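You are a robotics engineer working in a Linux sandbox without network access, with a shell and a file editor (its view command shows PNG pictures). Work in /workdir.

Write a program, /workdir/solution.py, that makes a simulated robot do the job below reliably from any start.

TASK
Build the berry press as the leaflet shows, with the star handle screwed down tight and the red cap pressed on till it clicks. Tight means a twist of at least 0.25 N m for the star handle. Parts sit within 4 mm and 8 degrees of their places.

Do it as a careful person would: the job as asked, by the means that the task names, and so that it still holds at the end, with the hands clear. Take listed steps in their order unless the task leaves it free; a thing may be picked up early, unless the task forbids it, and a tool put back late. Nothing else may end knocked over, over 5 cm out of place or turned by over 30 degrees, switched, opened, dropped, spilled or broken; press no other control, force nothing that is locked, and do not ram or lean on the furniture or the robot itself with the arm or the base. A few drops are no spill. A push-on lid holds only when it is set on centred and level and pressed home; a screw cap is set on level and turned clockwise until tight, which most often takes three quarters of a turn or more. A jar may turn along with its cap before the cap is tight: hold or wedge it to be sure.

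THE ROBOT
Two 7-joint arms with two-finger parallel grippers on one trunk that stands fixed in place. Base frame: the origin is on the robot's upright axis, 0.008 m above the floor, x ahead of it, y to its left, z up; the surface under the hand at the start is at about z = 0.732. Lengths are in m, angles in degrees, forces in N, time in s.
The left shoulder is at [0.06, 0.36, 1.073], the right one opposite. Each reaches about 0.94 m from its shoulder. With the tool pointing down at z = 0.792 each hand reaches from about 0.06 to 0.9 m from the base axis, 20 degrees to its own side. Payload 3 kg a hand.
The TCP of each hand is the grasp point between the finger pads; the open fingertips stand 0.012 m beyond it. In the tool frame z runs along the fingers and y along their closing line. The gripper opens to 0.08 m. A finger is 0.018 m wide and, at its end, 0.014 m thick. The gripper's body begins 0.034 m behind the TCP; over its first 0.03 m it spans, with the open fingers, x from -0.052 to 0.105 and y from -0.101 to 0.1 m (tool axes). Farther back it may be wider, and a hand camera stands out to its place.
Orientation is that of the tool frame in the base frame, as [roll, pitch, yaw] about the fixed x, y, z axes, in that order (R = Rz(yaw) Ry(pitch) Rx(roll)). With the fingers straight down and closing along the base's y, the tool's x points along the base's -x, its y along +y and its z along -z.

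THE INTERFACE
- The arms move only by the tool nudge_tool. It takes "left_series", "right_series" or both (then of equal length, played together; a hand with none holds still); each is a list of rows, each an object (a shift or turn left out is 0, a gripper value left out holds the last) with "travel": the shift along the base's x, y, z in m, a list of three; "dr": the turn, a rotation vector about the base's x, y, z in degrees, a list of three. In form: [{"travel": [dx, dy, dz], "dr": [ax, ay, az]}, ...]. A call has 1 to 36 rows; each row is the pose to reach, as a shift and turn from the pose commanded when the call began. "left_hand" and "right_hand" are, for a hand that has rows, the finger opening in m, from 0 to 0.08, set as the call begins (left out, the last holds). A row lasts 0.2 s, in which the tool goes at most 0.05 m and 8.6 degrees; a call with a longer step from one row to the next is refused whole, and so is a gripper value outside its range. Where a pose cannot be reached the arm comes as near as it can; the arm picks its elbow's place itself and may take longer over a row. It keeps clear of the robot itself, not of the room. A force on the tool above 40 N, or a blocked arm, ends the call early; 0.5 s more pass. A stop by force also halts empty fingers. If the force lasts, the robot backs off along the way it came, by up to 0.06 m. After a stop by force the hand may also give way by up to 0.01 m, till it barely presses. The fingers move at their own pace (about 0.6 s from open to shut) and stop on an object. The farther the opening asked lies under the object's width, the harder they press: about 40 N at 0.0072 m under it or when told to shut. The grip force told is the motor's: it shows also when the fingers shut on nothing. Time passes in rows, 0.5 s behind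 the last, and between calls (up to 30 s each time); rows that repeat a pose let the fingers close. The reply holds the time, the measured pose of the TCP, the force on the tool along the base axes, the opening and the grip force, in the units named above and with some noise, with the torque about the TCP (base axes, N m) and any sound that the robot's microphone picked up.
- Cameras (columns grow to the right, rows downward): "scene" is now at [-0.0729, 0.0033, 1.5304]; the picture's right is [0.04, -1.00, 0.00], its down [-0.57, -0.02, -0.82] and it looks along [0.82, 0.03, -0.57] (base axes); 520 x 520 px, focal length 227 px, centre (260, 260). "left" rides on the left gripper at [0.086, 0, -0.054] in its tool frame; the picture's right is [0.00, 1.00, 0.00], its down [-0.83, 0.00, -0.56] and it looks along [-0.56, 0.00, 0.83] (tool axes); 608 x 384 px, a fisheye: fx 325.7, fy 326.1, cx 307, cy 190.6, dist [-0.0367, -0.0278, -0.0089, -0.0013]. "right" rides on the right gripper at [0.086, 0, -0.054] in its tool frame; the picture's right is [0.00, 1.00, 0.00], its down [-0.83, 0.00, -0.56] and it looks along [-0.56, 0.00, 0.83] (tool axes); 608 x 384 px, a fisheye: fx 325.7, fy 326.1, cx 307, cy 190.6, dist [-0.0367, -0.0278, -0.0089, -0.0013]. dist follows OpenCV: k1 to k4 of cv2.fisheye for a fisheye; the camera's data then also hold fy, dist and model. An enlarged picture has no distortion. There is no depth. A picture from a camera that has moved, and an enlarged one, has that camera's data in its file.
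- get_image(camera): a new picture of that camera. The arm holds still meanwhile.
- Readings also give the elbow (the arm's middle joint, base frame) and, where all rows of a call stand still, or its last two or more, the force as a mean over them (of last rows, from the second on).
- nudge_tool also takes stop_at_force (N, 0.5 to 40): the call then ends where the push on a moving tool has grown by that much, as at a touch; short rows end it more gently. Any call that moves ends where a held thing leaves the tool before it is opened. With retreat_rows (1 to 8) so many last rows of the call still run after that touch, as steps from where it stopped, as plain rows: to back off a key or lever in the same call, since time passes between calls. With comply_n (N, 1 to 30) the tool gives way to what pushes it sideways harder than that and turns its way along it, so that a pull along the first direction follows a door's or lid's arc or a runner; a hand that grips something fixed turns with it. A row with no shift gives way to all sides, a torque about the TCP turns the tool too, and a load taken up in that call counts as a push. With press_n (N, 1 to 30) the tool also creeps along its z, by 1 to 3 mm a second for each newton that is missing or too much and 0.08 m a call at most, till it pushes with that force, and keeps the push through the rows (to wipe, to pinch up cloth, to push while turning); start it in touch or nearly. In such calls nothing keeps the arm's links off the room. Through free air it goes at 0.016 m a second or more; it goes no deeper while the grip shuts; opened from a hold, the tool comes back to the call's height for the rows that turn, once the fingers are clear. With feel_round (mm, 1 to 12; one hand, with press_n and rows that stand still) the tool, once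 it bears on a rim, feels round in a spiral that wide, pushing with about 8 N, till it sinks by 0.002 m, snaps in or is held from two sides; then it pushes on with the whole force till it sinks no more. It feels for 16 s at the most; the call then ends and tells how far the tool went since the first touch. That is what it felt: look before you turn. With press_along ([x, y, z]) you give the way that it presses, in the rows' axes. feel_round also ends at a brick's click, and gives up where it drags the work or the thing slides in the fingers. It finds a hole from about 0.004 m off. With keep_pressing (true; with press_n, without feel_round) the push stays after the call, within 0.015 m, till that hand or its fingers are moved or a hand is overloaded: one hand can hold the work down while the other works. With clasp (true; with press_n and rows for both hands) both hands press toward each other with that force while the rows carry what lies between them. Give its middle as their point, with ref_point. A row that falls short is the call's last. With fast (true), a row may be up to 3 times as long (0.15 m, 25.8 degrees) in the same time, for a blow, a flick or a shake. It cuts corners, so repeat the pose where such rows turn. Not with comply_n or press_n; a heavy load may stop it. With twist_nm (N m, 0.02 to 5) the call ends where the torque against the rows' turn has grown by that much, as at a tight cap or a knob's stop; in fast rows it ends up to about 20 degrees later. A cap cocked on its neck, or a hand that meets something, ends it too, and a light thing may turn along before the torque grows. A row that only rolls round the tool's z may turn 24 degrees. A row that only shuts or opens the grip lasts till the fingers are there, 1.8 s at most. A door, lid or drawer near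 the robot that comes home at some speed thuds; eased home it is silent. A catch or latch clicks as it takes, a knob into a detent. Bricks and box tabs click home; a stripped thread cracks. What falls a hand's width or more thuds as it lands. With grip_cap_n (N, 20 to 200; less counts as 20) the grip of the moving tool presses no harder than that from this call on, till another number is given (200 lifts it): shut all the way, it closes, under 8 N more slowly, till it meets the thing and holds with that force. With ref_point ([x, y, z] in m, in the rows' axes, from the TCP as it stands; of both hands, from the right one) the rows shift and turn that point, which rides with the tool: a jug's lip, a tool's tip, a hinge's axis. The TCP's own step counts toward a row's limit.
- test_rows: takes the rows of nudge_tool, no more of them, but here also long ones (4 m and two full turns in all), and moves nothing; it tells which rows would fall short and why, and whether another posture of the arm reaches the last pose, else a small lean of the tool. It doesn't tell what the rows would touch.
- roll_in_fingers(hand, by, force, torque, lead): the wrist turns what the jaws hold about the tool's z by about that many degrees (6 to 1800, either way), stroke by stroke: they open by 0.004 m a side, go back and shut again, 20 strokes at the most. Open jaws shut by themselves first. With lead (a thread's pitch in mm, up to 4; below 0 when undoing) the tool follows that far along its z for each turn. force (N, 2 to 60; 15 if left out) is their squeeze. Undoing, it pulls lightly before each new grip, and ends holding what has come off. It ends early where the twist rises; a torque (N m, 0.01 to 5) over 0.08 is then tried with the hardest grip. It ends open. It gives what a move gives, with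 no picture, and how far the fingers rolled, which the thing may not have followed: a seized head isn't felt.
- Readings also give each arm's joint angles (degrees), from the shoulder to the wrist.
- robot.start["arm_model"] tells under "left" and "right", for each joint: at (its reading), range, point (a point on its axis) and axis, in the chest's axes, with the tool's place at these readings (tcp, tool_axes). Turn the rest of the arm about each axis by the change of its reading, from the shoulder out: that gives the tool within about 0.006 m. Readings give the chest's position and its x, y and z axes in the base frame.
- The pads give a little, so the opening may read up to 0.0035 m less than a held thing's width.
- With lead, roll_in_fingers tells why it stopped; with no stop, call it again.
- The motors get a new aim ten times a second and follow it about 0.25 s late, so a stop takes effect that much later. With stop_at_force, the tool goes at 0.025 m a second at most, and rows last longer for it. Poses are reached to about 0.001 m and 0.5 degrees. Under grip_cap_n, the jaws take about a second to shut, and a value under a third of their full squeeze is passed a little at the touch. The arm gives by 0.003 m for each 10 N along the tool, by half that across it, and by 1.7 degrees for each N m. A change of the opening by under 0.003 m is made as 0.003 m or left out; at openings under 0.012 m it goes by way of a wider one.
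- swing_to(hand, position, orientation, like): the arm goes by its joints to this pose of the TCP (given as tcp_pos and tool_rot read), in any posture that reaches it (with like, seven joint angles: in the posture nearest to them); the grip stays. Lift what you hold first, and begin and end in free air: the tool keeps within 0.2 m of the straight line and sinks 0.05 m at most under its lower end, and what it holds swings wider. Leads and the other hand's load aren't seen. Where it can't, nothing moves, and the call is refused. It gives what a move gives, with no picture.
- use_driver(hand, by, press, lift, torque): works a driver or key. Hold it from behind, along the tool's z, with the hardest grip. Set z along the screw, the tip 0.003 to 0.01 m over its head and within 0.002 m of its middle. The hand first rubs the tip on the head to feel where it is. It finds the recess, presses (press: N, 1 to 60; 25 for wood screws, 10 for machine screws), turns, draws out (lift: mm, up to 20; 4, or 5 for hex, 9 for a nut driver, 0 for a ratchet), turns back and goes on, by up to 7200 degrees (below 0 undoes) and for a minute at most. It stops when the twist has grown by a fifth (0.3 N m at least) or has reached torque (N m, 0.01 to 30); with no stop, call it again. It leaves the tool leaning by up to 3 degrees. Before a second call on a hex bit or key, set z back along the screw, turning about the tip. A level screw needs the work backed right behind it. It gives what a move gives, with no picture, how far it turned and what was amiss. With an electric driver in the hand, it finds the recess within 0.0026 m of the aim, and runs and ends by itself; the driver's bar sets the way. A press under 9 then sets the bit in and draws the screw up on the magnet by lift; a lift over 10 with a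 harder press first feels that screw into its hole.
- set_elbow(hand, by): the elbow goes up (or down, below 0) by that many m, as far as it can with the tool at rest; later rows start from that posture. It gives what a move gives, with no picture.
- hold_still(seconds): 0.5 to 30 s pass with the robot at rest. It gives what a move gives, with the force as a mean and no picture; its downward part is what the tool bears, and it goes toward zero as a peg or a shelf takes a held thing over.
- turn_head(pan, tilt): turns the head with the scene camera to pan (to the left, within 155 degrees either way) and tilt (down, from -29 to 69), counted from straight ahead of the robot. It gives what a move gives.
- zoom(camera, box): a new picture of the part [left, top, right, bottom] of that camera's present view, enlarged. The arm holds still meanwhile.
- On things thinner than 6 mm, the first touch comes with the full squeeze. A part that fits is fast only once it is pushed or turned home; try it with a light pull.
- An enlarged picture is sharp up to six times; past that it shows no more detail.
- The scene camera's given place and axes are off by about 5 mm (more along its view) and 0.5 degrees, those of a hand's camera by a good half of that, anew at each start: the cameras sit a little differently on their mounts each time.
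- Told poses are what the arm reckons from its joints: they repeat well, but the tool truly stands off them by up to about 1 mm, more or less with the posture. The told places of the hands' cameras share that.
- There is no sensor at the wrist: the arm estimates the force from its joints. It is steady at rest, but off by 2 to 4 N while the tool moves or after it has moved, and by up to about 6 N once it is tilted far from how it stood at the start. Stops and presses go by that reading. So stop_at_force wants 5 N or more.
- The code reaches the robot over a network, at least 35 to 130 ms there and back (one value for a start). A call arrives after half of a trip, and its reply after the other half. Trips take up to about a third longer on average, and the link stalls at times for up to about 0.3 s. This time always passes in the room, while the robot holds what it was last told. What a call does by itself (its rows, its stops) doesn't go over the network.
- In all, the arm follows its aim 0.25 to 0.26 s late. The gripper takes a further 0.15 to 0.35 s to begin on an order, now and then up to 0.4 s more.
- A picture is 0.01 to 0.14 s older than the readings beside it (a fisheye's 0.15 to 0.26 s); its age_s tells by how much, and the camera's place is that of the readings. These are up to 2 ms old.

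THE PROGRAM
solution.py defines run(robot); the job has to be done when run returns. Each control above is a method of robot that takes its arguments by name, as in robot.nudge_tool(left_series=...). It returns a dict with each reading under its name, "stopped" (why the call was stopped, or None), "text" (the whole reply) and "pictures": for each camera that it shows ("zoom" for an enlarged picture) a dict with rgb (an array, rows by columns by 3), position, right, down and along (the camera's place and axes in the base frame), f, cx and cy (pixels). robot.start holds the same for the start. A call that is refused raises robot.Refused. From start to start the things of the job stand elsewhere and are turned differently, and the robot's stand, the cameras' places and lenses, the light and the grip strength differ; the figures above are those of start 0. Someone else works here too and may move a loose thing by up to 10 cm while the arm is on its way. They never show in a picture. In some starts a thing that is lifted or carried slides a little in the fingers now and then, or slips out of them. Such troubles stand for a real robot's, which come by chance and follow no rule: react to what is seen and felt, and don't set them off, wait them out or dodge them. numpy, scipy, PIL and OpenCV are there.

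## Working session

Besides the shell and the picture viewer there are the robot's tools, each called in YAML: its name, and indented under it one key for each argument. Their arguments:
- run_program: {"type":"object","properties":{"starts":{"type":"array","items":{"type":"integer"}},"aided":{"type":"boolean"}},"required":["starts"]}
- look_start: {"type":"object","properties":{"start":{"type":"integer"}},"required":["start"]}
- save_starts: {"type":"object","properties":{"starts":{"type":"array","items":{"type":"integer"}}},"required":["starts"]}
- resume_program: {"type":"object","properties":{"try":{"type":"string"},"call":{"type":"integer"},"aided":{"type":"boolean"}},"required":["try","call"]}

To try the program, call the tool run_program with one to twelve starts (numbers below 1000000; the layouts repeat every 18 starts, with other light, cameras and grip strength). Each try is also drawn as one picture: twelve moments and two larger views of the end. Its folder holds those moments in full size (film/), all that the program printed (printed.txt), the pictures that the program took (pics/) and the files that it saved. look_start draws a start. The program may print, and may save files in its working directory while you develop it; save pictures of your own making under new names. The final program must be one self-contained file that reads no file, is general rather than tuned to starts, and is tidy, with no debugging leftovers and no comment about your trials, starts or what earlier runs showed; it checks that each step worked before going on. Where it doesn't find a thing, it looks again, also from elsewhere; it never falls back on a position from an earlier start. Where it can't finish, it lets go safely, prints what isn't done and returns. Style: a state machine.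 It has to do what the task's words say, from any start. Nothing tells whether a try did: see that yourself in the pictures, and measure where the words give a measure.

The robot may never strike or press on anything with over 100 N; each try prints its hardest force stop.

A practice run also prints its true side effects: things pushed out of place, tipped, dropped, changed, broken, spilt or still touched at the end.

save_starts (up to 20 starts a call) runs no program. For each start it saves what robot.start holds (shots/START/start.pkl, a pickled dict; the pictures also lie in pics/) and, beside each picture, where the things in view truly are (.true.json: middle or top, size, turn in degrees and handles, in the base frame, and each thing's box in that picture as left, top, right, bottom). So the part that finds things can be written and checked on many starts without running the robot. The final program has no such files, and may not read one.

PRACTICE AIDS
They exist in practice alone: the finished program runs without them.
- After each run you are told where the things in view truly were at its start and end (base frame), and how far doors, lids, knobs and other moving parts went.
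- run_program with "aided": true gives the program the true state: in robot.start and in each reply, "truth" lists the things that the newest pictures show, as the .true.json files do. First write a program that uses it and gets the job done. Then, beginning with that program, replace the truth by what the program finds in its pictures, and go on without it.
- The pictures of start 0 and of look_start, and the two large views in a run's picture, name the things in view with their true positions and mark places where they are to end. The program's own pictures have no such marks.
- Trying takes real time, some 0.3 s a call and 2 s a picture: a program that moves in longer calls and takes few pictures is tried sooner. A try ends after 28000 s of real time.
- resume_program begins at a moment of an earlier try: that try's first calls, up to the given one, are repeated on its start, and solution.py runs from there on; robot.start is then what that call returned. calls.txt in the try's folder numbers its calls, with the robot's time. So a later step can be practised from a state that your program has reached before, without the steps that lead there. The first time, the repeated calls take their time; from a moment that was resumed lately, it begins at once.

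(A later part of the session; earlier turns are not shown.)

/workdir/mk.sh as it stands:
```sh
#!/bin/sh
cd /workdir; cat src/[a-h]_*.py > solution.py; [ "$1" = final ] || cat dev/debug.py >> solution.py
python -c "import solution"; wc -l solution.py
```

```bash
cd /workdir && ./mk.sh final && diff solution.py /tmp/final_v6.py && wc -l solution.py && awk 'length>120' solution.py | wc -l && tail -40 solution.py
```

```text
1867 solution.py
1867 solution.py
0
        self.use(None)
        print("The press is built.")

    def recover(self):
        """Get the hand clear, and take the work up again."""
        arm = self.arm
        if arm.load:
            arm.grip(0)
        if arm.load and arm.opening < 1.5 * MM:
            self.part.lose(arm.pose @ arm.load.pose)
            arm.load = None
        arm.back_off()
        if not arm.load:
            return self.fallback
        if self.failed_state == self.park or not arm.grips(self.hold.width):
            return self.put_aside
        return self.carry if self.setbacks % 3 else self.park

    def let_go(self):
        """Lower what the hand still holds till it touches, and open the fingers."""
        arm = self.arm
        if arm.load:
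            arm.lower(raised(arm.pose, self.scene.bench.place[2] - arm.pose[2, 3]), 7)
            self.part.lose(arm.pose @ arm.load.pose)
            arm.load = None
        arm.back_off()

    def give_up(self):
        """Put down what is held, take the hands away and tell what is left."""
        steps = [self.put_aside] * bool(self.arm.load) + [self.let_go, lambda: self.use(None)]
        for step in steps if self.scene.bench.pose is not None else ():
            try:
                step()
            except Trouble as trouble:
                print(trouble)
        print("Not done:", ", ".join(part.kind.name for part in self.scene.parts if not part.done) or "the last look")


def run(robot):
    Build(robot).run()
```

```bash
cd /workdir && cat t.sh q.sh l.sh mk.sh; ls; ls dev
```

```text
#!/bin/sh
for d in runs/$1_*; do echo == $d; grep -E '^[a-z_]+: |Not done|Traceback' $d/printed.txt | grep -v '^count:' | sed 's/; the commanded.*//; s/stopped in row [0-9]* .[a-z]* hand.: //' | cut -c1-130; done
#!/bin/sh
# short log
grep -E '^[a-z_]+: |Not done|Traceback|DROP|PICK|PARK|misfit|force on the tool [^c]|Error' runs/$1/printed.txt | grep -v 'injected' | sed -E 's/\[[-0-9 ]*\] w [0-9.]* cpu [0-9]*//; s/^[0-9.]* //; s/; the commanded.*//; s/ +misfit (\[[^]]*\]).*/  OK \1/; s/stopped in row [0-9]* .[a-z]* hand.: //' | cut -c1-${2:-130} | uniq -c | sed 's/^ *1 //;s/^ *//'
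#!/bin/sh
# state log of a run (default: the newest)
r=${1:-$(ls -t runs | head -1)}; echo $r
grep -v ' fit ' runs/$r/printed.txt | grep -v -E 'set_elbow|RECOVER|^ *$' | sed -E 's/\[[-0-9 ]*\] w [0-9.]* cpu [0-9]*//; s/^[0-9.]* //' | cut -c1-${2:-130}
#!/bin/sh
cd /workdir; cat src/[a-h]_*.py > solution.py; [ "$1" = final ] || cat dev/debug.py >> solution.py
python -c "import solution"; wc -l solution.py
a.png
all.png
b.png
dev
ed.py
exlib.py
h.png
k.png
l.sh
m.sh
mk.sh
mont.py
p.png
p.sh
pics
q.sh
runs
s.png
shots
solution.py
src
start0
t.sh
tab.py
tab.txt
tab2.py
tab3.py
w.png
E.npy
at.py
cal.pkl
cal.py
callof.py
cand0.pkl
cand1.pkl
ch.py
ch2.py
collect.py
cp.py
d2.py
d3.py
data.py
debug.py
dr.py
drops.py
dry.py
fits.pkl
green.py
hp.py
hy.py
kin.py
last.py
lg.py
logs.py
meas.py
meas2.py
mech.py
mkres.py
mkres2.py
o0.txt
o1.txt
p0_head.py
sn.py
ss.py
st.py
stands.py
syn.py
t.py
t0.py
t1.py
t10.py
t2.py
t3.py
t4.py
t5.py
t6.py
t7.py
t8.py
t9.py
tp.py
ts.py
v1.py
v2.py
v3.py
waytest.py
x1.py
```

run_program:
  starts: [612,613,614,615,616,617]

```text
start 612: the program ran to its end; ended at 1341 s after 637 calls; force stops 0; side effects: none; picture: runs/078_start612/film.png
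truly, at the start (base frame, m): berry press pan middle [0.654, 0.003, 0.832], turned -84.0 degrees; oak stave middle [0.695, 0.153, 0.792], turned -84.0 degrees; oak stave middle [0.69, 0.205, 0.792], turned -84.0 degrees; oak stave middle [0.685, 0.257, 0.792], turned -84.0 degrees; oak stave middle [0.679, 0.308, 0.792], turned -84.0 degrees; oak stave middle [0.596, 0.143, 0.792], turned -84.0 degrees; oak stave middle [0.591, 0.195, 0.792], turned -84.0 degrees; oak stave middle [0.585, 0.246, 0.792], turned -84.0 degrees; oak stave middle [0.58, 0.298, 0.792], turned -84.0 degrees; basket hoop middle [0.734, -0.169, 0.756], turned -84.0 degrees; pressing plate middle [0.742, -0.358, 0.768], turned -84.0 degrees; spacer block middle [0.625, -0.408, 0.766], turned 82.0 degrees; thrust washer middle [0.616, -0.198, 0.752], turned 47.0 degrees; star handle middle [0.586, -0.315, 0.759], turned 3.0 degrees; spindle cap middle [0.532, 0.273, 0.757], turned -131.0 degrees; press parts board middle [0.661, 0.004, 0.75], turned -84.0 degrees
truly, at the end (base frame, m): berry press pan middle [0.654, 0.003, 0.832], turned -84.0 degrees; oak stave middle [0.62, -0.001, 0.804], turned -173.0 degrees; oak stave middle [0.695, 0.041, 0.804], turned -129.0 degrees; oak stave middle [0.661, 0.05, 0.804], turned 96.0 degrees; oak stave middle [0.63, 0.034, 0.804], turned -39.0 degrees; oak stave middle [0.712, 0.009, 0.804], turned 6.0 degrees; oak stave middle [0.637, -0.032, 0.804], turned 51.0 degrees; oak stave middle [0.702, -0.024, 0.804], turned -40.0 degrees; oak stave middle [0.671, -0.041, 0.804], turned 97.0 degrees; basket hoop middle [0.666, 0.006, 0.823], turned -77.0 degrees; pressing plate middle [0.666, 0.005, 0.798], turned -49.0 degrees; spacer block middle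 [0.667, 0.004, 0.841], turned -47.0 degrees; thrust washer middle [0.666, 0.004, 0.868], turned 52.0 degrees; star handle middle [0.666, 0.004, 0.885], turned 18.0 degrees; spindle cap middle [0.666, 0.004, 0.916], turned -134.0 degrees
pick: the hand met something on its way to the washer
The press is built.

start 613: the program ran to its end; ended at 1131 s after 553 calls; force stops 0; side effects: none; picture: runs/078_start613/film.png
truly, at the start (base frame, m): berry press pan middle [0.693, 0.036, 0.837], turned -86.0 degrees; oak stave middle [0.739, 0.185, 0.797], turned -86.0 degrees; oak stave middle [0.735, 0.237, 0.797], turned -86.0 degrees; oak stave middle [0.731, 0.288, 0.797], turned -86.0 degrees; oak stave middle [0.727, 0.34, 0.797], turned -86.0 degrees; oak stave middle [0.639, 0.177, 0.797], turned -86.0 degrees; oak stave middle [0.635, 0.229, 0.797], turned -86.0 degrees; oak stave middle [0.631, 0.281, 0.797], turned -86.0 degrees; oak stave middle [0.627, 0.333, 0.797], turned -86.0 degrees; basket hoop middle [0.768, -0.139, 0.761], turned -86.0 degrees; pressing plate middle [0.824, -0.284, 0.773], turned -37.0 degrees; spacer block middle [0.611, -0.114, 0.774], turned 113.0 degrees; thrust washer middle [0.664, -0.241, 0.757], turned 30.0 degrees; star handle middle [0.589, -0.363, 0.755], turned 26.0 degrees; spindle cap middle [0.584, 0.292, 0.762], turned -91.0 degrees; press parts board middle [0.7, 0.036, 0.754], turned -86.0 degrees
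truly, at the end (base frame, m): berry press pan middle [0.693, 0.036, 0.837], turned -86.0 degrees; oak stave middle [0.67, 0.066, 0.809], turned 139.0 degrees; oak stave middle [0.675, 0.002, 0.809], turned -131.0 degrees; oak stave middle [0.701, 0.083, 0.809], turned -86.0 degrees; oak stave middle [0.735, 0.072, 0.809], turned -131.0 degrees; oak stave middle [0.659, 0.033, 0.809], turned 4.0 degrees; oak stave middle [0.751, 0.041, 0.809], turned 4.0 degrees; oak stave middle [0.74, 0.007, 0.809], turned 139.0 degrees; oak stave middle [0.709, -0.007, 0.809], turned 94.0 degrees; basket hoop middle [0.705, 0.038, 0.827], turned -81.0 degrees; pressing plate middle [0.705, 0.037, 0.803], turned -33.0 degrees; spacer block middle [0.706, 0.037, 0.846], turned 69.0 degrees; thrust washer middle [0.705, 0.036, 0.873], turned 34.0 degrees; star handle middle [0.705, 0.037, 0.89], turned 137.0 degrees; spindle cap middle [0.705, 0.037, 0.92], turned -88.0 degrees
park: the stave needs another grip
The press is built.

start 614: the program ran to its end; ended at 1319 s after 614 calls; force stops 0; side effects: none; picture: runs/078_start614/film.png
truly, at the start (base frame, m): berry press pan middle [0.654, -0.01, 0.842], turned 174.0 degrees; oak stave middle [0.725, 0.129, 0.802], turned -96.0 degrees; oak stave middle [0.731, 0.181, 0.802], turned -96.0 degrees; oak stave middle [0.736, 0.232, 0.802], turned -96.0 degrees; oak stave middle [0.742, 0.284, 0.802], turned -96.0 degrees; oak stave middle [0.625, 0.14, 0.802], turned -96.0 degrees; oak stave middle [0.631, 0.192, 0.802], turned -96.0 degrees; oak stave middle [0.637, 0.243, 0.802], turned -96.0 degrees; oak stave middle [0.643, 0.295, 0.802], turned -96.0 degrees; basket hoop middle [0.703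, -0.218, 0.766], turned -94.0 degrees; pressing plate middle [0.712, -0.403, 0.778], turned 155.0 degrees; spacer block middle [0.488, -0.309, 0.777], turned 148.0 degrees; thrust washer middle [0.598, -0.241, 0.762], turned 84.0 degrees; star handle middle [0.605, -0.324, 0.769], turned -87.0 degrees; spindle cap middle [0.688, 0.211, 0.767], turned 153.0 degrees; press parts board middle [0.659, -0.01, 0.76], turned -96.0 degrees
truly, at the end (base frame, m): berry press pan middle [0.654, -0.01, 0.842], turned 174.0 degrees; oak stave middle [0.623, 0.013, 0.814], turned 130.0 degrees; oak stave middle [0.658, 0.024, 0.814], turned -96.0 degrees; oak stave middle [0.617, -0.051, 0.814], turned -141.0 degrees; oak stave middle [0.689, 0.007, 0.814], turned -141.0 degrees; oak stave middle [0.683, -0.058, 0.814], turned 129.0 degrees; oak stave middle [0.607, -0.018, 0.814], turned 175.0 degrees; oak stave middle [0.699, -0.026, 0.814], turned -6.0 degrees; oak stave middle [0.649, -0.068, 0.814], turned 83.0 degrees; basket hoop middle [0.654, -0.022, 0.832], turned -114.0 degrees; pressing plate middle [0.654, -0.022, 0.808], turned -165.0 degrees; spacer block middle [0.654, -0.022, 0.851], turned 64.0 degrees; thrust washer middle [0.653, -0.021, 0.878], turned 174.0 degrees; star handle middle [0.653, -0.022, 0.895], turned -30.0 degrees; spindle cap middle [0.653, -0.022, 0.925], turned 147.0 degrees
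The press is built.

start 615: the program ran to its end; ended at 1109 s after 535 calls; force stops 0; side effects: none; picture: runs/078_start615/film.png
truly, at the start (base frame, m): berry press pan middle [0.744, 0.039, 0.835], turned -92.0 degrees; oak stave middle [0.806, 0.182, 0.795], turned -92.0 degrees; oak stave middle [0.807, 0.234, 0.795], turned -92.0 degrees; oak stave middle [0.809, 0.286, 0.795], turned -92.0 degrees; oak stave middle [0.81, 0.338, 0.795], turned -92.0 degrees; oak stave middle [0.706, 0.185, 0.795], turned -92.0 degrees; oak stave middle [0.707, 0.237, 0.795], turned -92.0 degrees; oak stave middle [0.709, 0.289, 0.795], turned -92.0 degrees; oak stave middle [0.71, 0.341, 0.795], turned -92.0 degrees; basket hoop middle [0.829, -0.161, 0.759], turned -7.0 degrees; pressing plate middle [0.762, -0.318, 0.771], turned -81.0 degrees; spacer block middle [0.623, -0.094, 0.772], turned 61.0 degrees; thrust washer middle [0.706, -0.129, 0.755], turned 77.0 degrees; star handle middle [0.641, -0.263, 0.762], turned 15.0 degrees; spindle cap middle [0.748, 0.267, 0.76], turned -85.0 degrees; press parts board middle [0.751, 0.039, 0.753], turned -92.0 degrees
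truly, at the end (base frame, m): berry press pan middle [0.745, 0.039, 0.835], turned -92.0 degrees; oak stave middle [0.755, -0.007, 0.807], turned -92.0 degrees; oak stave middle [0.788, 0.005, 0.807], turned -47.0 degrees; oak stave middle [0.802, 0.038, 0.808], turned 179.0 degrees; oak stave middle [0.725, 0.073, 0.807], turned -47.0 degrees; oak stave middle [0.71, 0.04, 0.807], turned 178.0 degrees; oak stave middle [0.758, 0.085, 0.807], turned -92.0 degrees; oak stave middle [0.79, 0.07, 0.807], turned -137.0 degrees; oak stave middle [0.723, 0.007, 0.807], turned -137.0 degrees; basket hoop middle [0.755, 0.039, 0.826], turned -9.0 degrees; pressing plate middle [0.757, 0.038, 0.801], turned -7.0 degrees; spacer block middle [0.757, 0.039, 0.844], turned 135.0 degrees; thrust washer middle [0.756, 0.039, 0.871], turned 74.0 degrees; star handle middle [0.757, 0.039, 0.888], turned -168.0 degrees; spindle cap middle [0.757, 0.039, 0.918], turned -84.0 degrees
The press is built.

start 616: the program ran to its end; ended at 1613 s after 650 calls; force stops 0; side effects: none; picture: runs/078_start616/film.png
truly, at the start (base frame, m): berry press pan middle [0.691, 0.05, 0.833], turned -93.0 degrees; oak stave middle [0.756, 0.191, 0.793], turned -93.0 degrees; oak stave middle [0.759, 0.243, 0.793], turned -93.0 degrees; oak stave middle [0.762, 0.295, 0.793], turned -93.0 degrees; oak stave middle [0.765, 0.347, 0.793], turned -93.0 degrees; oak stave middle [0.657, 0.197, 0.793], turned -93.0 degrees; oak stave middle [0.66, 0.249, 0.793], turned -93.0 degrees; oak stave middle [0.663, 0.301, 0.793], turned -93.0 degrees; oak stave middle [0.666, 0.353, 0.793], turned -93.0 degrees; basket hoop middle [0.743, -0.133, 0.757], turned -93.0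 degrees; pressing plate middle [0.719, -0.358, 0.767], turned -163.0 degrees; spacer block middle [0.591, -0.111, 0.77], turned 57.0 degrees; thrust washer middle [0.573, -0.286, 0.753], turned 107.0 degrees; star handle middle [0.64, -0.25, 0.76], turned -172.0 degrees; spindle cap middle [0.71, 0.362, 0.758], turned -3.0 degrees; press parts board middle [0.698, 0.049, 0.751], turned -93.0 degrees
truly, at the end (base frame, m): berry press pan middle [0.691, 0.05, 0.833], turned -93.0 degrees; oak stave middle [0.737, 0.08, 0.805], turned -139.0 degrees; oak stave middle [0.672, 0.084, 0.805], turned 132.0 degrees; oak stave middle [0.669, 0.019, 0.805], turned 42.0 degrees; oak stave middle [0.706, 0.095, 0.805], turned -93.0 degrees; oak stave middle [0.657, 0.051, 0.805], turned 178.0 degrees; oak stave middle [0.749, 0.046, 0.805], turned -3.0 degrees; oak stave middle [0.7, 0.004, 0.805], turned 87.0 degrees; oak stave middle [0.734, 0.015, 0.805], turned 131.0 degrees; basket hoop middle [0.703, 0.051, 0.824], turned 160.0 degrees; pressing plate middle [0.703, 0.049, 0.799], turned 12.0 degrees; spacer block middle [0.703, 0.048, 0.842], turned -97.0 degrees; thrust washer middle [0.702, 0.049, 0.869], turned 107.0 degrees; star handle middle [0.703, 0.049, 0.886], turned 11.0 degrees; spindle cap middle [0.703, 0.049, 0.916], turned -15.0 degrees
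carry: the stave is not in the fingers
find: the stave is not to be seen
The press is built.

start 617: the program ran to its end; ended at 1135 s after 569 calls; force stops 0; side effects: none; picture: runs/078_start617/film.png
truly, at the start (base frame, m): berry press pan middle [0.656, -0.03, 0.832], turned -95.0 degrees; oak stave middle [0.725, 0.11, 0.792], turned -95.0 degrees; oak stave middle [0.73, 0.161, 0.792], turned -95.0 degrees; oak stave middle [0.734, 0.213, 0.792], turned -95.0 degrees; oak stave middle [0.739, 0.265, 0.792], turned -95.0 degrees; oak stave middle [0.626, 0.118, 0.792], turned -95.0 degrees; oak stave middle [0.63, 0.17, 0.792], turned -95.0 degrees; oak stave middle [0.635, 0.222, 0.792], turned -95.0 degrees; oak stave middle [0.639, 0.274, 0.792], turned -95.0 degrees; basket hoop middle [0.702, -0.215, 0.756], turned -95.0 degrees; pressing plate middle [0.657, -0.436, 0.766], turned 7.0 degrees; spacer block middle [0.589, -0.196, 0.769], turned -179.0 degrees; thrust washer middle [0.532, -0.189, 0.752], turned -169.0 degrees; star handle middle [0.702, -0.342, 0.759], turned -5.0 degrees; spindle cap middle [0.813, 0.297, 0.757], turned 83.0 degrees; berry press leaflet middle [0.897, -0.352, 0.871], turned -94.0 degrees
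truly, at the end (base frame, m): berry press pan middle [0.656, -0.03, 0.832], turned -95.0 degrees; oak stave middle [0.638, 0.004, 0.804], turned 130.0 degrees; oak stave middle [0.672, 0.015, 0.804], turned -95.0 degrees; oak stave middle [0.633, -0.06, 0.804], turned -140.0 degrees; oak stave middle [0.704, -0.001, 0.804], turned -140.0 degrees; oak stave middle [0.697, -0.066, 0.804], turned 131.0 degrees; oak stave middle [0.622, -0.027, 0.804], turned -5.0 degrees; oak stave middle [0.714, -0.035, 0.804], turned -5.0 degrees; oak stave middle [0.664, -0.077, 0.804], turned 85.0 degrees; basket hoop middle [0.667, -0.03, 0.823], turned -68.0 degrees; pressing plate middle [0.668, -0.031, 0.798], turned 73.0 degrees; spacer block middle [0.667, -0.031, 0.841], turned 175.0 degrees; thrust washer middle [0.668, -0.031, 0.868], turned -176.0 degrees; star handle middle [0.668, -0.031, 0.885], turned 7.0 degrees; spindle cap middle [0.668, -0.031, 0.915], turned 87.0 degrees
approach: the spacer is not where it should be
approach: the red cap is not where it should be
The press is built.
```

View /workdir/runs/078_start616/film.png

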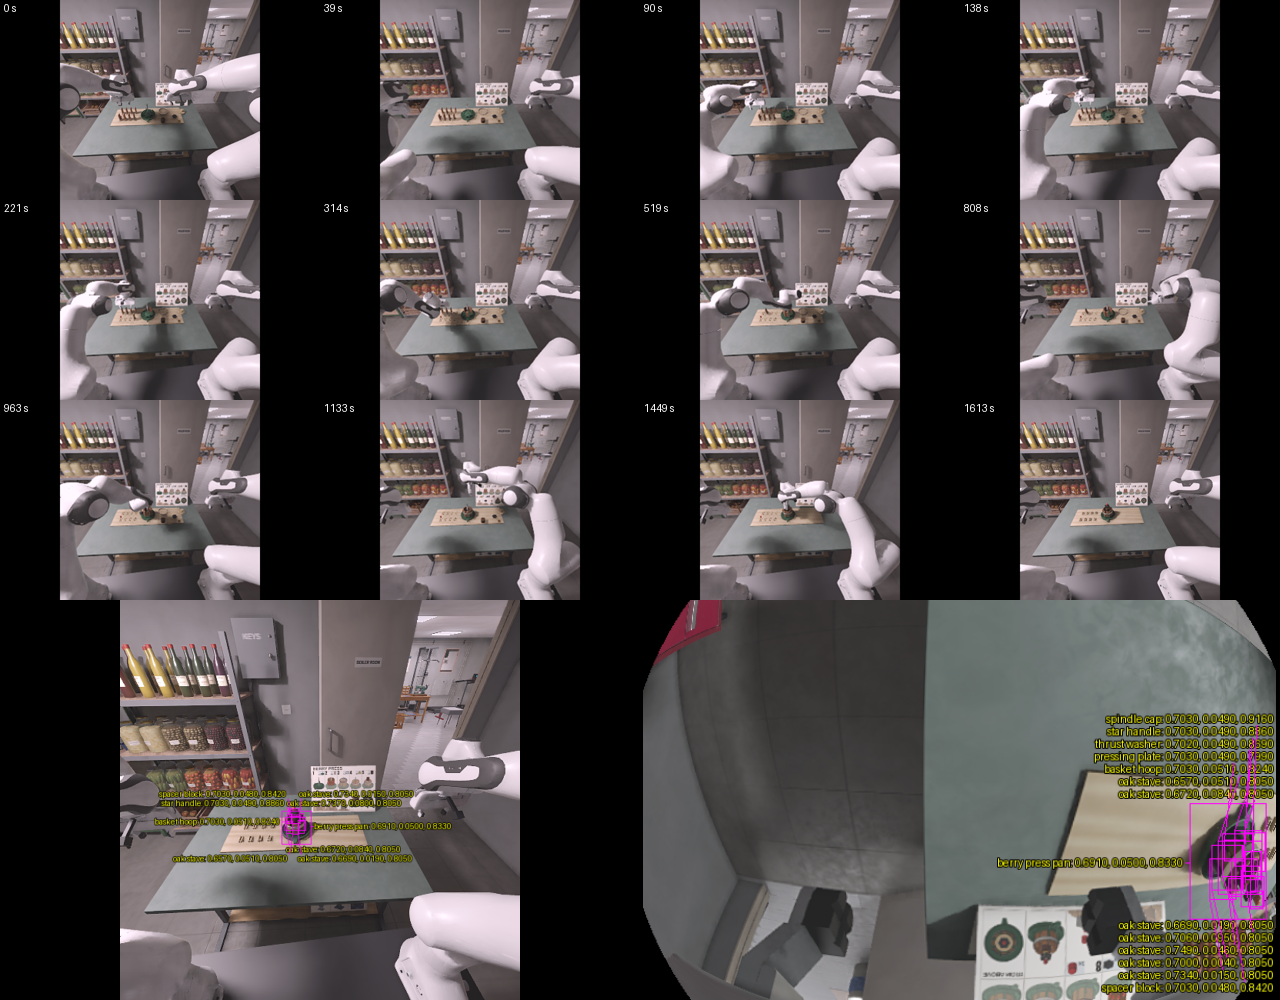

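run_program:
  starts: [618,619,620,621,622,623]

```text
start 618: the program ran to its end; ended at 1048 s after 512 calls; force stops 0; side effects: none; picture: runs/079_start618/film.png
truly, at the start (base frame, m): berry press pan middle [0.647, -0.011, 0.832], turned -95.0 degrees; oak stave middle [0.716, 0.129, 0.792], turned -95.0 degrees; oak stave middle [0.72, 0.181, 0.792], turned -95.0 degrees; oak stave middle [0.724, 0.232, 0.792], turned -95.0 degrees; oak stave middle [0.728, 0.284, 0.792], turned -95.0 degrees; oak stave middle [0.616, 0.137, 0.792], turned -95.0 degrees; oak stave middle [0.62, 0.189, 0.792], turned -95.0 degrees; oak stave middle [0.624, 0.241, 0.792], turned -95.0 degrees; oak stave middle [0.629, 0.292, 0.792], turned -95.0 degrees; basket hoop middle [0.694, -0.196, 0.756], turned -95.0 degrees; pressing plate middle [0.704, -0.42, 0.766], turned 174.0 degrees; spacer block middle [0.488, -0.274, 0.765], turned -145.0 degrees; thrust washer middle [0.598, -0.252, 0.752], turned 15.0 degrees; star handle middle [0.577, -0.147, 0.759], turned -72.0 degrees; spindle cap middle [0.765, 0.333, 0.757], turned -8.0 degrees; press parts board middle [0.654, -0.012, 0.749], turned -95.0 degrees
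truly, at the end (base frame, m): berry press pan middle [0.647, -0.011, 0.832], turned -95.0 degrees; oak stave middle [0.629, 0.023, 0.804], turned 131.0 degrees; oak stave middle [0.663, 0.034, 0.804], turned -95.0 degrees; oak stave middle [0.623, -0.042, 0.804], turned -140.0 degrees; oak stave middle [0.694, 0.018, 0.804], turned -140.0 degrees; oak stave middle [0.613, -0.009, 0.804], turned 175.0 degrees; oak stave middle [0.705, -0.016, 0.804], turned -5.0 degrees; oak stave middle [0.689, -0.047, 0.804], turned 130.0 degrees; oak stave middle [0.655, -0.057, 0.804], turned 86.0 degrees; basket hoop middle [0.659, -0.011, 0.823], turned -97.0 degrees; pressing plate middle [0.659, -0.012, 0.798], turned -164.0 degrees; spacer block middle [0.66, -0.012, 0.841], turned 120.0 degrees; thrust washer middle [0.658, -0.012, 0.868], turned 10.0 degrees; star handle middle [0.659, -0.012, 0.885], turned -52.0 degrees; spindle cap middle [0.659, -0.012, 0.915], turned -5.0 degrees
The press is built.

start 619: the program ran to its end; ended at 1125 s after 533 calls; force stops 0; side effects: none; picture: runs/079_start619/film.png
truly, at the start (base frame, m): berry press pan middle [0.774, 0.068, 0.841], turned -96.0 degrees; oak stave middle [0.845, 0.207, 0.801], turned -96.0 degrees; oak stave middle [0.851, 0.258, 0.801], turned -96.0 degrees; oak stave middle [0.856, 0.31, 0.801], turned -96.0 degrees; oak stave middle [0.861, 0.362, 0.801], turned -96.0 degrees; oak stave middle [0.746, 0.217, 0.801], turned -96.0 degrees; oak stave middle [0.751, 0.269, 0.801], turned -96.0 degrees; oak stave middle [0.757, 0.32, 0.801], turned -96.0 degrees; oak stave middle [0.762, 0.372, 0.801], turned -96.0 degrees; basket hoop middle [0.822, -0.151, 0.765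], turned -40.0 degrees; pressing plate middle [0.81, -0.3, 0.777], turned -138.0 degrees; spacer block middle [0.689, -0.115, 0.778], turned -61.0 degrees; thrust washer middle [0.633, -0.18, 0.761], turned 103.0 degrees; star handle middle [0.642, -0.293, 0.768], turned 106.0 degrees; spindle cap middle [0.693, 0.45, 0.766], turned -2.0 degrees
truly, at the end (base frame, m): berry press pan middle [0.733, 0.086, 0.841], turned -97.0 degrees; oak stave middle [0.739, 0.039, 0.813], turned -97.0 degrees; oak stave middle [0.773, 0.048, 0.813], turned -52.0 degrees; oak stave middle [0.79, 0.079, 0.813], turned 172.0 degrees; oak stave middle [0.751, 0.13, 0.813], turned -98.0 degrees; oak stave middle [0.699, 0.091, 0.813], turned 173.0 degrees; oak stave middle [0.717, 0.121, 0.813], turned -52.0 degrees; oak stave middle [0.782, 0.112, 0.814], turned -144.0 degrees; oak stave middle [0.709, 0.057, 0.813], turned -143.0 degrees; basket hoop middle [0.743, 0.084, 0.832], turned -32.0 degrees; pressing plate middle [0.745, 0.085, 0.807], turned -100.0 degrees; spacer block middle [0.744, 0.085, 0.85], turned -7.0 degrees; thrust washer middle [0.745, 0.084, 0.877], turned 171.0 degrees; star handle middle [0.745, 0.085, 0.894], turned -173.0 degrees; spindle cap middle [0.745, 0.085, 0.924], turned -8.0 degrees
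The press is built.

start 620: the program ran to its end; ended at 1174 s after 597 calls; force stops 0; side effects: none; picture: runs/079_start620/film.png
truly, at the start (base frame, m): berry press pan middle [0.696, -0.06, 0.835], turned -94.0 degrees; oak stave middle [0.763, 0.08, 0.795], turned -94.0 degrees; oak stave middle [0.767, 0.132, 0.795], turned -94.0 degrees; oak stave middle [0.771, 0.184, 0.795], turned -94.0 degrees; oak stave middle [0.775, 0.236, 0.795], turned -94.0 degrees; oak stave middle [0.664, 0.088, 0.795], turned -94.0 degrees; oak stave middle [0.668, 0.139, 0.795], turned -94.0 degrees; oak stave middle [0.671, 0.191, 0.795], turned -94.0 degrees; oak stave middle [0.675, 0.243, 0.795], turned -94.0 degrees; basket hoop middle [0.745, -0.244, 0.759], turned -94.0 degrees; pressing plate middle [0.719, -0.466, 0.769], turned 178.0 degrees; spacer block middle [0.587, -0.236, 0.772], turned -123.0 degrees; thrust washer middle [0.738, -0.364, 0.755], turned 55.0 degrees; star handle middle [0.628, -0.424, 0.762], turned 23.0 degrees; spindle cap middle [0.666, 0.326, 0.76], turned -112.0 degrees; press parts board middle [0.703, -0.061, 0.753], turned -94.0 degrees
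truly, at the end (base frame, m): berry press pan middle [0.665, -0.036, 0.835], turned -97.0 degrees; oak stave middle [0.705, -0.074, 0.807], turned -52.0 degrees; oak stave middle [0.632, -0.031, 0.807], turned 172.0 degrees; oak stave middle [0.683, 0.008, 0.807], turned -97.0 degrees; oak stave middle [0.64, -0.066, 0.807], turned -143.0 degrees; oak stave middle [0.671, -0.083, 0.807], turned -98.0 degrees; oak stave middle [0.723, -0.043, 0.807], turned 173.0 degrees; oak stave middle [0.649, 0.0, 0.807], turned -52.0 degrees; oak stave middle [0.713, -0.009, 0.807], turned 38.0 degrees; basket hoop middle [0.678, -0.038, 0.826], turned 160.0 degrees; pressing plate middle [0.677, -0.037, 0.801], turned -130.0 degrees; spacer block middle [0.677, -0.037, 0.844], turned 120.0 degrees; thrust washer middle [0.677, -0.037, 0.871], turned 64.0 degrees; star handle middle [0.677, -0.037, 0.888], turned 9.0 degrees; spindle cap middle [0.677, -0.037, 0.918], turned -121.0 degrees
approach: the spacer is not where it should be
The press is built.

start 621: the program ran to its end; ended at 1116 s after 534 calls; force stops 0; side effects: none; picture: runs/079_start621/film.png
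truly, at the start (base frame, m): berry press pan middle [0.697, 0.035, 0.829], turned 96.0 degrees; oak stave middle [0.791, 0.152, 0.789], turned -93.0 degrees; oak stave middle [0.794, 0.204, 0.789], turned -93.0 degrees; oak stave middle [0.797, 0.256, 0.789], turned -93.0 degrees; oak stave middle [0.8, 0.308, 0.789], turned -93.0 degrees; oak stave middle [0.692, 0.158, 0.789], turned -93.0 degrees; oak stave middle [0.694, 0.21, 0.789], turned -93.0 degrees; oak stave middle [0.697, 0.262, 0.789], turned -93.0 degrees; oak stave middle [0.7, 0.314, 0.789], turned -93.0 degrees; basket hoop middle [0.778, -0.172, 0.753], turned -93.0 degrees; pressing plate middle [0.769, -0.361, 0.765], turned -119.0 degrees; spacer block middle [0.636, -0.153, 0.766], turned 57.0 degrees; thrust washer middle [0.575, -0.313, 0.745], turned 130.0 degrees; star handle middle [0.677, -0.27, 0.756], turned 68.0 degrees; spindle cap middle [0.642, 0.324, 0.754], turned 61.0 degrees; press parts board middle [0.733, 0.01, 0.746], turned -93.0 degrees
truly, at the end (base frame, m): berry press pan middle [0.698, 0.035, 0.829], turned 96.0 degrees; oak stave middle [0.722, 0.005, 0.801], turned -39.0 degrees; oak stave middle [0.656, -0.003, 0.801], turned -129.0 degrees; oak stave middle [0.732, 0.038, 0.801], turned -174.0 degrees; oak stave middle [0.64, 0.028, 0.801], turned -174.0 degrees; oak stave middle [0.691, -0.013, 0.801], turned -84.0 degrees; oak stave middle [0.65, 0.062, 0.801], turned 141.0 degrees; oak stave middle [0.715, 0.069, 0.801], turned -129.0 degrees; oak stave middle [0.681, 0.079, 0.801], turned 96.0 degrees; basket hoop middle [0.686, 0.034, 0.819], turned -87.0 degrees; pressing plate middle [0.686, 0.033, 0.795], turned -83.0 degrees; spacer block middle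 [0.686, 0.033, 0.838], turned 19.0 degrees; thrust washer middle [0.686, 0.033, 0.865], turned -71.0 degrees; star handle middle [0.686, 0.033, 0.882], turned 138.0 degrees; spindle cap middle [0.686, 0.033, 0.912], turned 66.0 degrees
The press is built.

start 622: the program ran to its end; ended at 1175 s after 574 calls; force stops 0; side effects: none; picture: runs/079_start622/film.png
truly, at the start (base frame, m): berry press pan middle [0.733, 0.03, 0.83], turned 3.0 degrees; oak stave middle [0.821, 0.165, 0.79], turned -92.0 degrees; oak stave middle [0.823, 0.217, 0.79], turned -92.0 degrees; oak stave middle [0.825, 0.269, 0.79], turned -92.0 degrees; oak stave middle [0.827, 0.321, 0.79], turned -92.0 degrees; oak stave middle [0.721, 0.168, 0.79], turned -92.0 degrees; oak stave middle [0.723, 0.22, 0.79], turned -92.0 degrees; oak stave middle [0.725, 0.272, 0.79], turned -92.0 degrees; oak stave middle [0.727, 0.324, 0.79], turned -92.0 degrees; basket hoop middle [0.815, -0.16, 0.754], turned -92.0 degrees; pressing plate middle [0.799, -0.337, 0.766], turned 52.0 degrees; spacer block middle [0.66, -0.163, 0.767], turned -15.0 degrees; thrust washer middle [0.641, -0.302, 0.75], turned -4.0 degrees; star handle middle [0.629, -0.377, 0.748], turned -157.0 degrees; spindle cap middle [0.623, 0.253, 0.745], turned 87.0 degrees; press parts board middle [0.766, 0.022, 0.747], turned -92.0 degrees
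truly, at the end (base frame, m): berry press pan middle [0.733, 0.03, 0.83], turned 3.0 degrees; oak stave middle [0.735, -0.003, 0.802], turned -86.0 degrees; oak stave middle [0.767, 0.012, 0.802], turned -41.0 degrees; oak stave middle [0.778, 0.045, 0.802], turned -176.0 degrees; oak stave middle [0.698, 0.073, 0.802], turned 138.0 degrees; oak stave middle [0.686, 0.039, 0.802], turned -177.0 degrees; oak stave middle [0.702, 0.008, 0.802], turned 48.0 degrees; oak stave middle [0.73, 0.088, 0.802], turned -87.0 degrees; oak stave middle [0.763, 0.076, 0.802], turned -132.0 degrees; basket hoop middle [0.731, 0.041, 0.82], turned -89.0 degrees; pressing plate middle [0.732, 0.043, 0.796], turned 100.0 degrees; spacer block middle [0.732, 0.043, 0.839], turned 47.0 degrees; thrust washer middle [0.732, 0.042, 0.866], turned 88.0 degrees; star handle middle [0.732, 0.042, 0.883], turned -13.0 degrees; spindle cap middle [0.732, 0.042, 0.913], turned 174.0 degrees
carry: the stave is not in the fingers
The press is built.

start 623: the program ran to its end; ended at 1089 s after 539 calls; force stops 0; side effects: none; picture: runs/079_start623/film.png
truly, at the start (base frame, m): berry press pan middle [0.731, 0.113, 0.831], turned -174.0 degrees; oak stave middle [0.747, 0.261, 0.791], turned -88.0 degrees; oak stave middle [0.745, 0.313, 0.791], turned -88.0 degrees; oak stave middle [0.743, 0.365, 0.791], turned -88.0 degrees; oak stave middle [0.741, 0.417, 0.791], turned -88.0 degrees; oak stave middle [0.647, 0.257, 0.791], turned -88.0 degrees; oak stave middle [0.645, 0.309, 0.791], turned -88.0 degrees; oak stave middle [0.643, 0.361, 0.791], turned -88.0 degrees; oak stave middle [0.641, 0.413, 0.791], turned -88.0 degrees; basket hoop middle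 [0.795, -0.069, 0.755], turned 94.0 degrees; pressing plate middle [0.806, -0.277, 0.767], turned 24.0 degrees; spacer block middle [0.618, -0.045, 0.768], turned 99.0 degrees; thrust washer middle [0.572, 0.024, 0.749], turned 124.0 degrees; star handle middle [0.58, -0.289, 0.75], turned 87.0 degrees; spindle cap middle [0.832, 0.391, 0.747], turned 54.0 degrees; berry press leaflet middle [0.976, -0.139, 0.87], turned -87.0 degrees
truly, at the end (base frame, m): berry press pan middle [0.731, 0.113, 0.831], turned -174.0 degrees; oak stave middle [0.696, 0.13, 0.803], turned 141.0 degrees; oak stave middle [0.727, 0.147, 0.803], turned -83.0 degrees; oak stave middle [0.761, 0.137, 0.803], turned -129.0 degrees; oak stave middle [0.703, 0.066, 0.803], turned -129.0 degrees; oak stave middle [0.686, 0.096, 0.803], turned 6.0 degrees; oak stave middle [0.778, 0.106, 0.803], turned 6.0 degrees; oak stave middle [0.769, 0.073, 0.803], turned 141.0 degrees; oak stave middle [0.738, 0.055, 0.803], turned 96.0 degrees; basket hoop middle [0.733, 0.101, 0.822], turned 101.0 degrees; pressing plate middle [0.733, 0.101, 0.797], turned 88.0 degrees; spacer block middle [0.732, 0.102, 0.84], turned 62.0 degrees; thrust washer middle [0.732, 0.102, 0.867], turned -57.0 degrees; star handle middle [0.732, 0.101, 0.884], turned -129.0 degrees; spindle cap middle [0.732, 0.101, 0.914], turned 56.0 degrees
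The press is built.
```

```bash
cd /workdir && ls runs/079_start622 && head -c 1500 runs/079_start622/calls.txt; echo; for d in runs/078_* runs/079_*; do echo == $d; grep -n -i -E 'roll_in_fingers' $d/calls.txt | tail -2 | cut -c1-250; done
```

```text
calls.txt
film
film.png
pics
printed.txt
solution.py
1 2.8 s nudge_tool
2 5.9 s nudge_tool
3 5.9 s get_image
4 6.0 s zoom
5 6.1 s zoom
6 6.2 s zoom
7 6.2 s zoom
8 6.3 s zoom
9 6.3 s zoom
10 6.4 s zoom
11 6.4 s zoom
12 6.5 s zoom
13 6.5 s zoom
14 10.0 s test_rows
15 16.0 s nudge_tool
16 16.0 s get_image
17 16.2 s test_rows
18 20.0 s nudge_tool
19 20.1 s get_image
20 21.8 s set_elbow
21 21.9 s test_rows
22 28.4 s nudge_tool
23 30.6 s nudge_tool
24 30.6 s get_image
25 30.8 s test_rows
26 34.2 s nudge_tool
27 34.2 s get_image
28 34.4 s test_rows
29 39.5 s nudge_tool
30 39.7 s test_rows
31 46.2 s nudge_tool
32 47.2 s nudge_tool
33 47.3 s get_image
34 47.5 s test_rows
35 49.8 s nudge_tool
36 49.9 s get_image
37 50.1 s test_rows
38 56.6 s nudge_tool
39 60.0 s nudge_tool
40 60.0 s get_image
41 60.2 s test_rows
42 64.0 s nudge_tool
43 64.0 s get_image
44 64.2 s test_rows
45 69.1 s nudge_tool
46 69.2 s get_image
47 69.2 s zoom
48 69.3 s zoom
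49 69.4 s zoom
50 69.4 s zoom
51 69.5 s zoom
52 69.5 s zoom
53 69.6 s zoom
54 69.7 s zoom
55 69.7 s zoom
56 69.8 s zoom
57 77.1 s get_image
58 86.2 s test_rows
59 92.7 s nudge_tool
60 96.3 s nudge_tool
61 96.3 s get_image
62 96.7 s test_rows
63 99.0 s nudge_tool
64 99.1 s get_image
65 100.4 s nudge_tool
66 103.5 s nudge_tool
67 105.5 s nudge_tool
68 107.6 s nudge_tool
69 107.7 s get_image
70 108.0 s test_rows
71 112.2 s nudge_tool
72 112.2 s get_image
73 114.9 s nudge_tool
74 115.0 s get_image
75 116.5 s nudge_tool
76 119.1 s nudge_tool
77 121.0 s nudge_tool
78 123.0 s nudge_tool
79 123.2 s test_rows
== runs/078_start612
576:576 1236.8 s roll_in_fingers
578:578 1251.7 s roll_in_fingers
== runs/078_start613
489:489 1019.2 s roll_in_fingers
491:491 1033.1 s roll_in_fingers
== runs/078_start614
549:549 1202.2 s roll_in_fingers
551:551 1225.2 s roll_in_fingers
== runs/078_start615
475:475 1001.5 s roll_in_fingers
477:477 1024.3 s roll_in_fingers
== runs/078_start616
588:588 1505.1 s roll_in_fingers
590:590 1519.9 s roll_in_fingers
== runs/078_start617
481:481 989.4 s roll_in_fingers
483:483 1004.3 s roll_in_fingers
== runs/079_start618
449:449 927.6 s roll_in_fingers
451:451 951.0 s roll_in_fingers
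== runs/079_start619
474:474 1011.6 s roll_in_fingers
476:476 1036.2 s roll_in_fingers
== runs/079_start620
531:531 1062.1 s roll_in_fingers
533:533 1076.7 s roll_in_fingers
== runs/079_start621
471:471 1006.6 s roll_in_fingers
473:473 1020.4 s roll_in_fingers
== runs/079_start622
512:512 1064.5 s roll_in_fingers
514:514 1079.2 s roll_in_fingers
== runs/079_start623
479:479 988.6 s roll_in_fingers
481:481 1002.5 s roll_in_fingers
```

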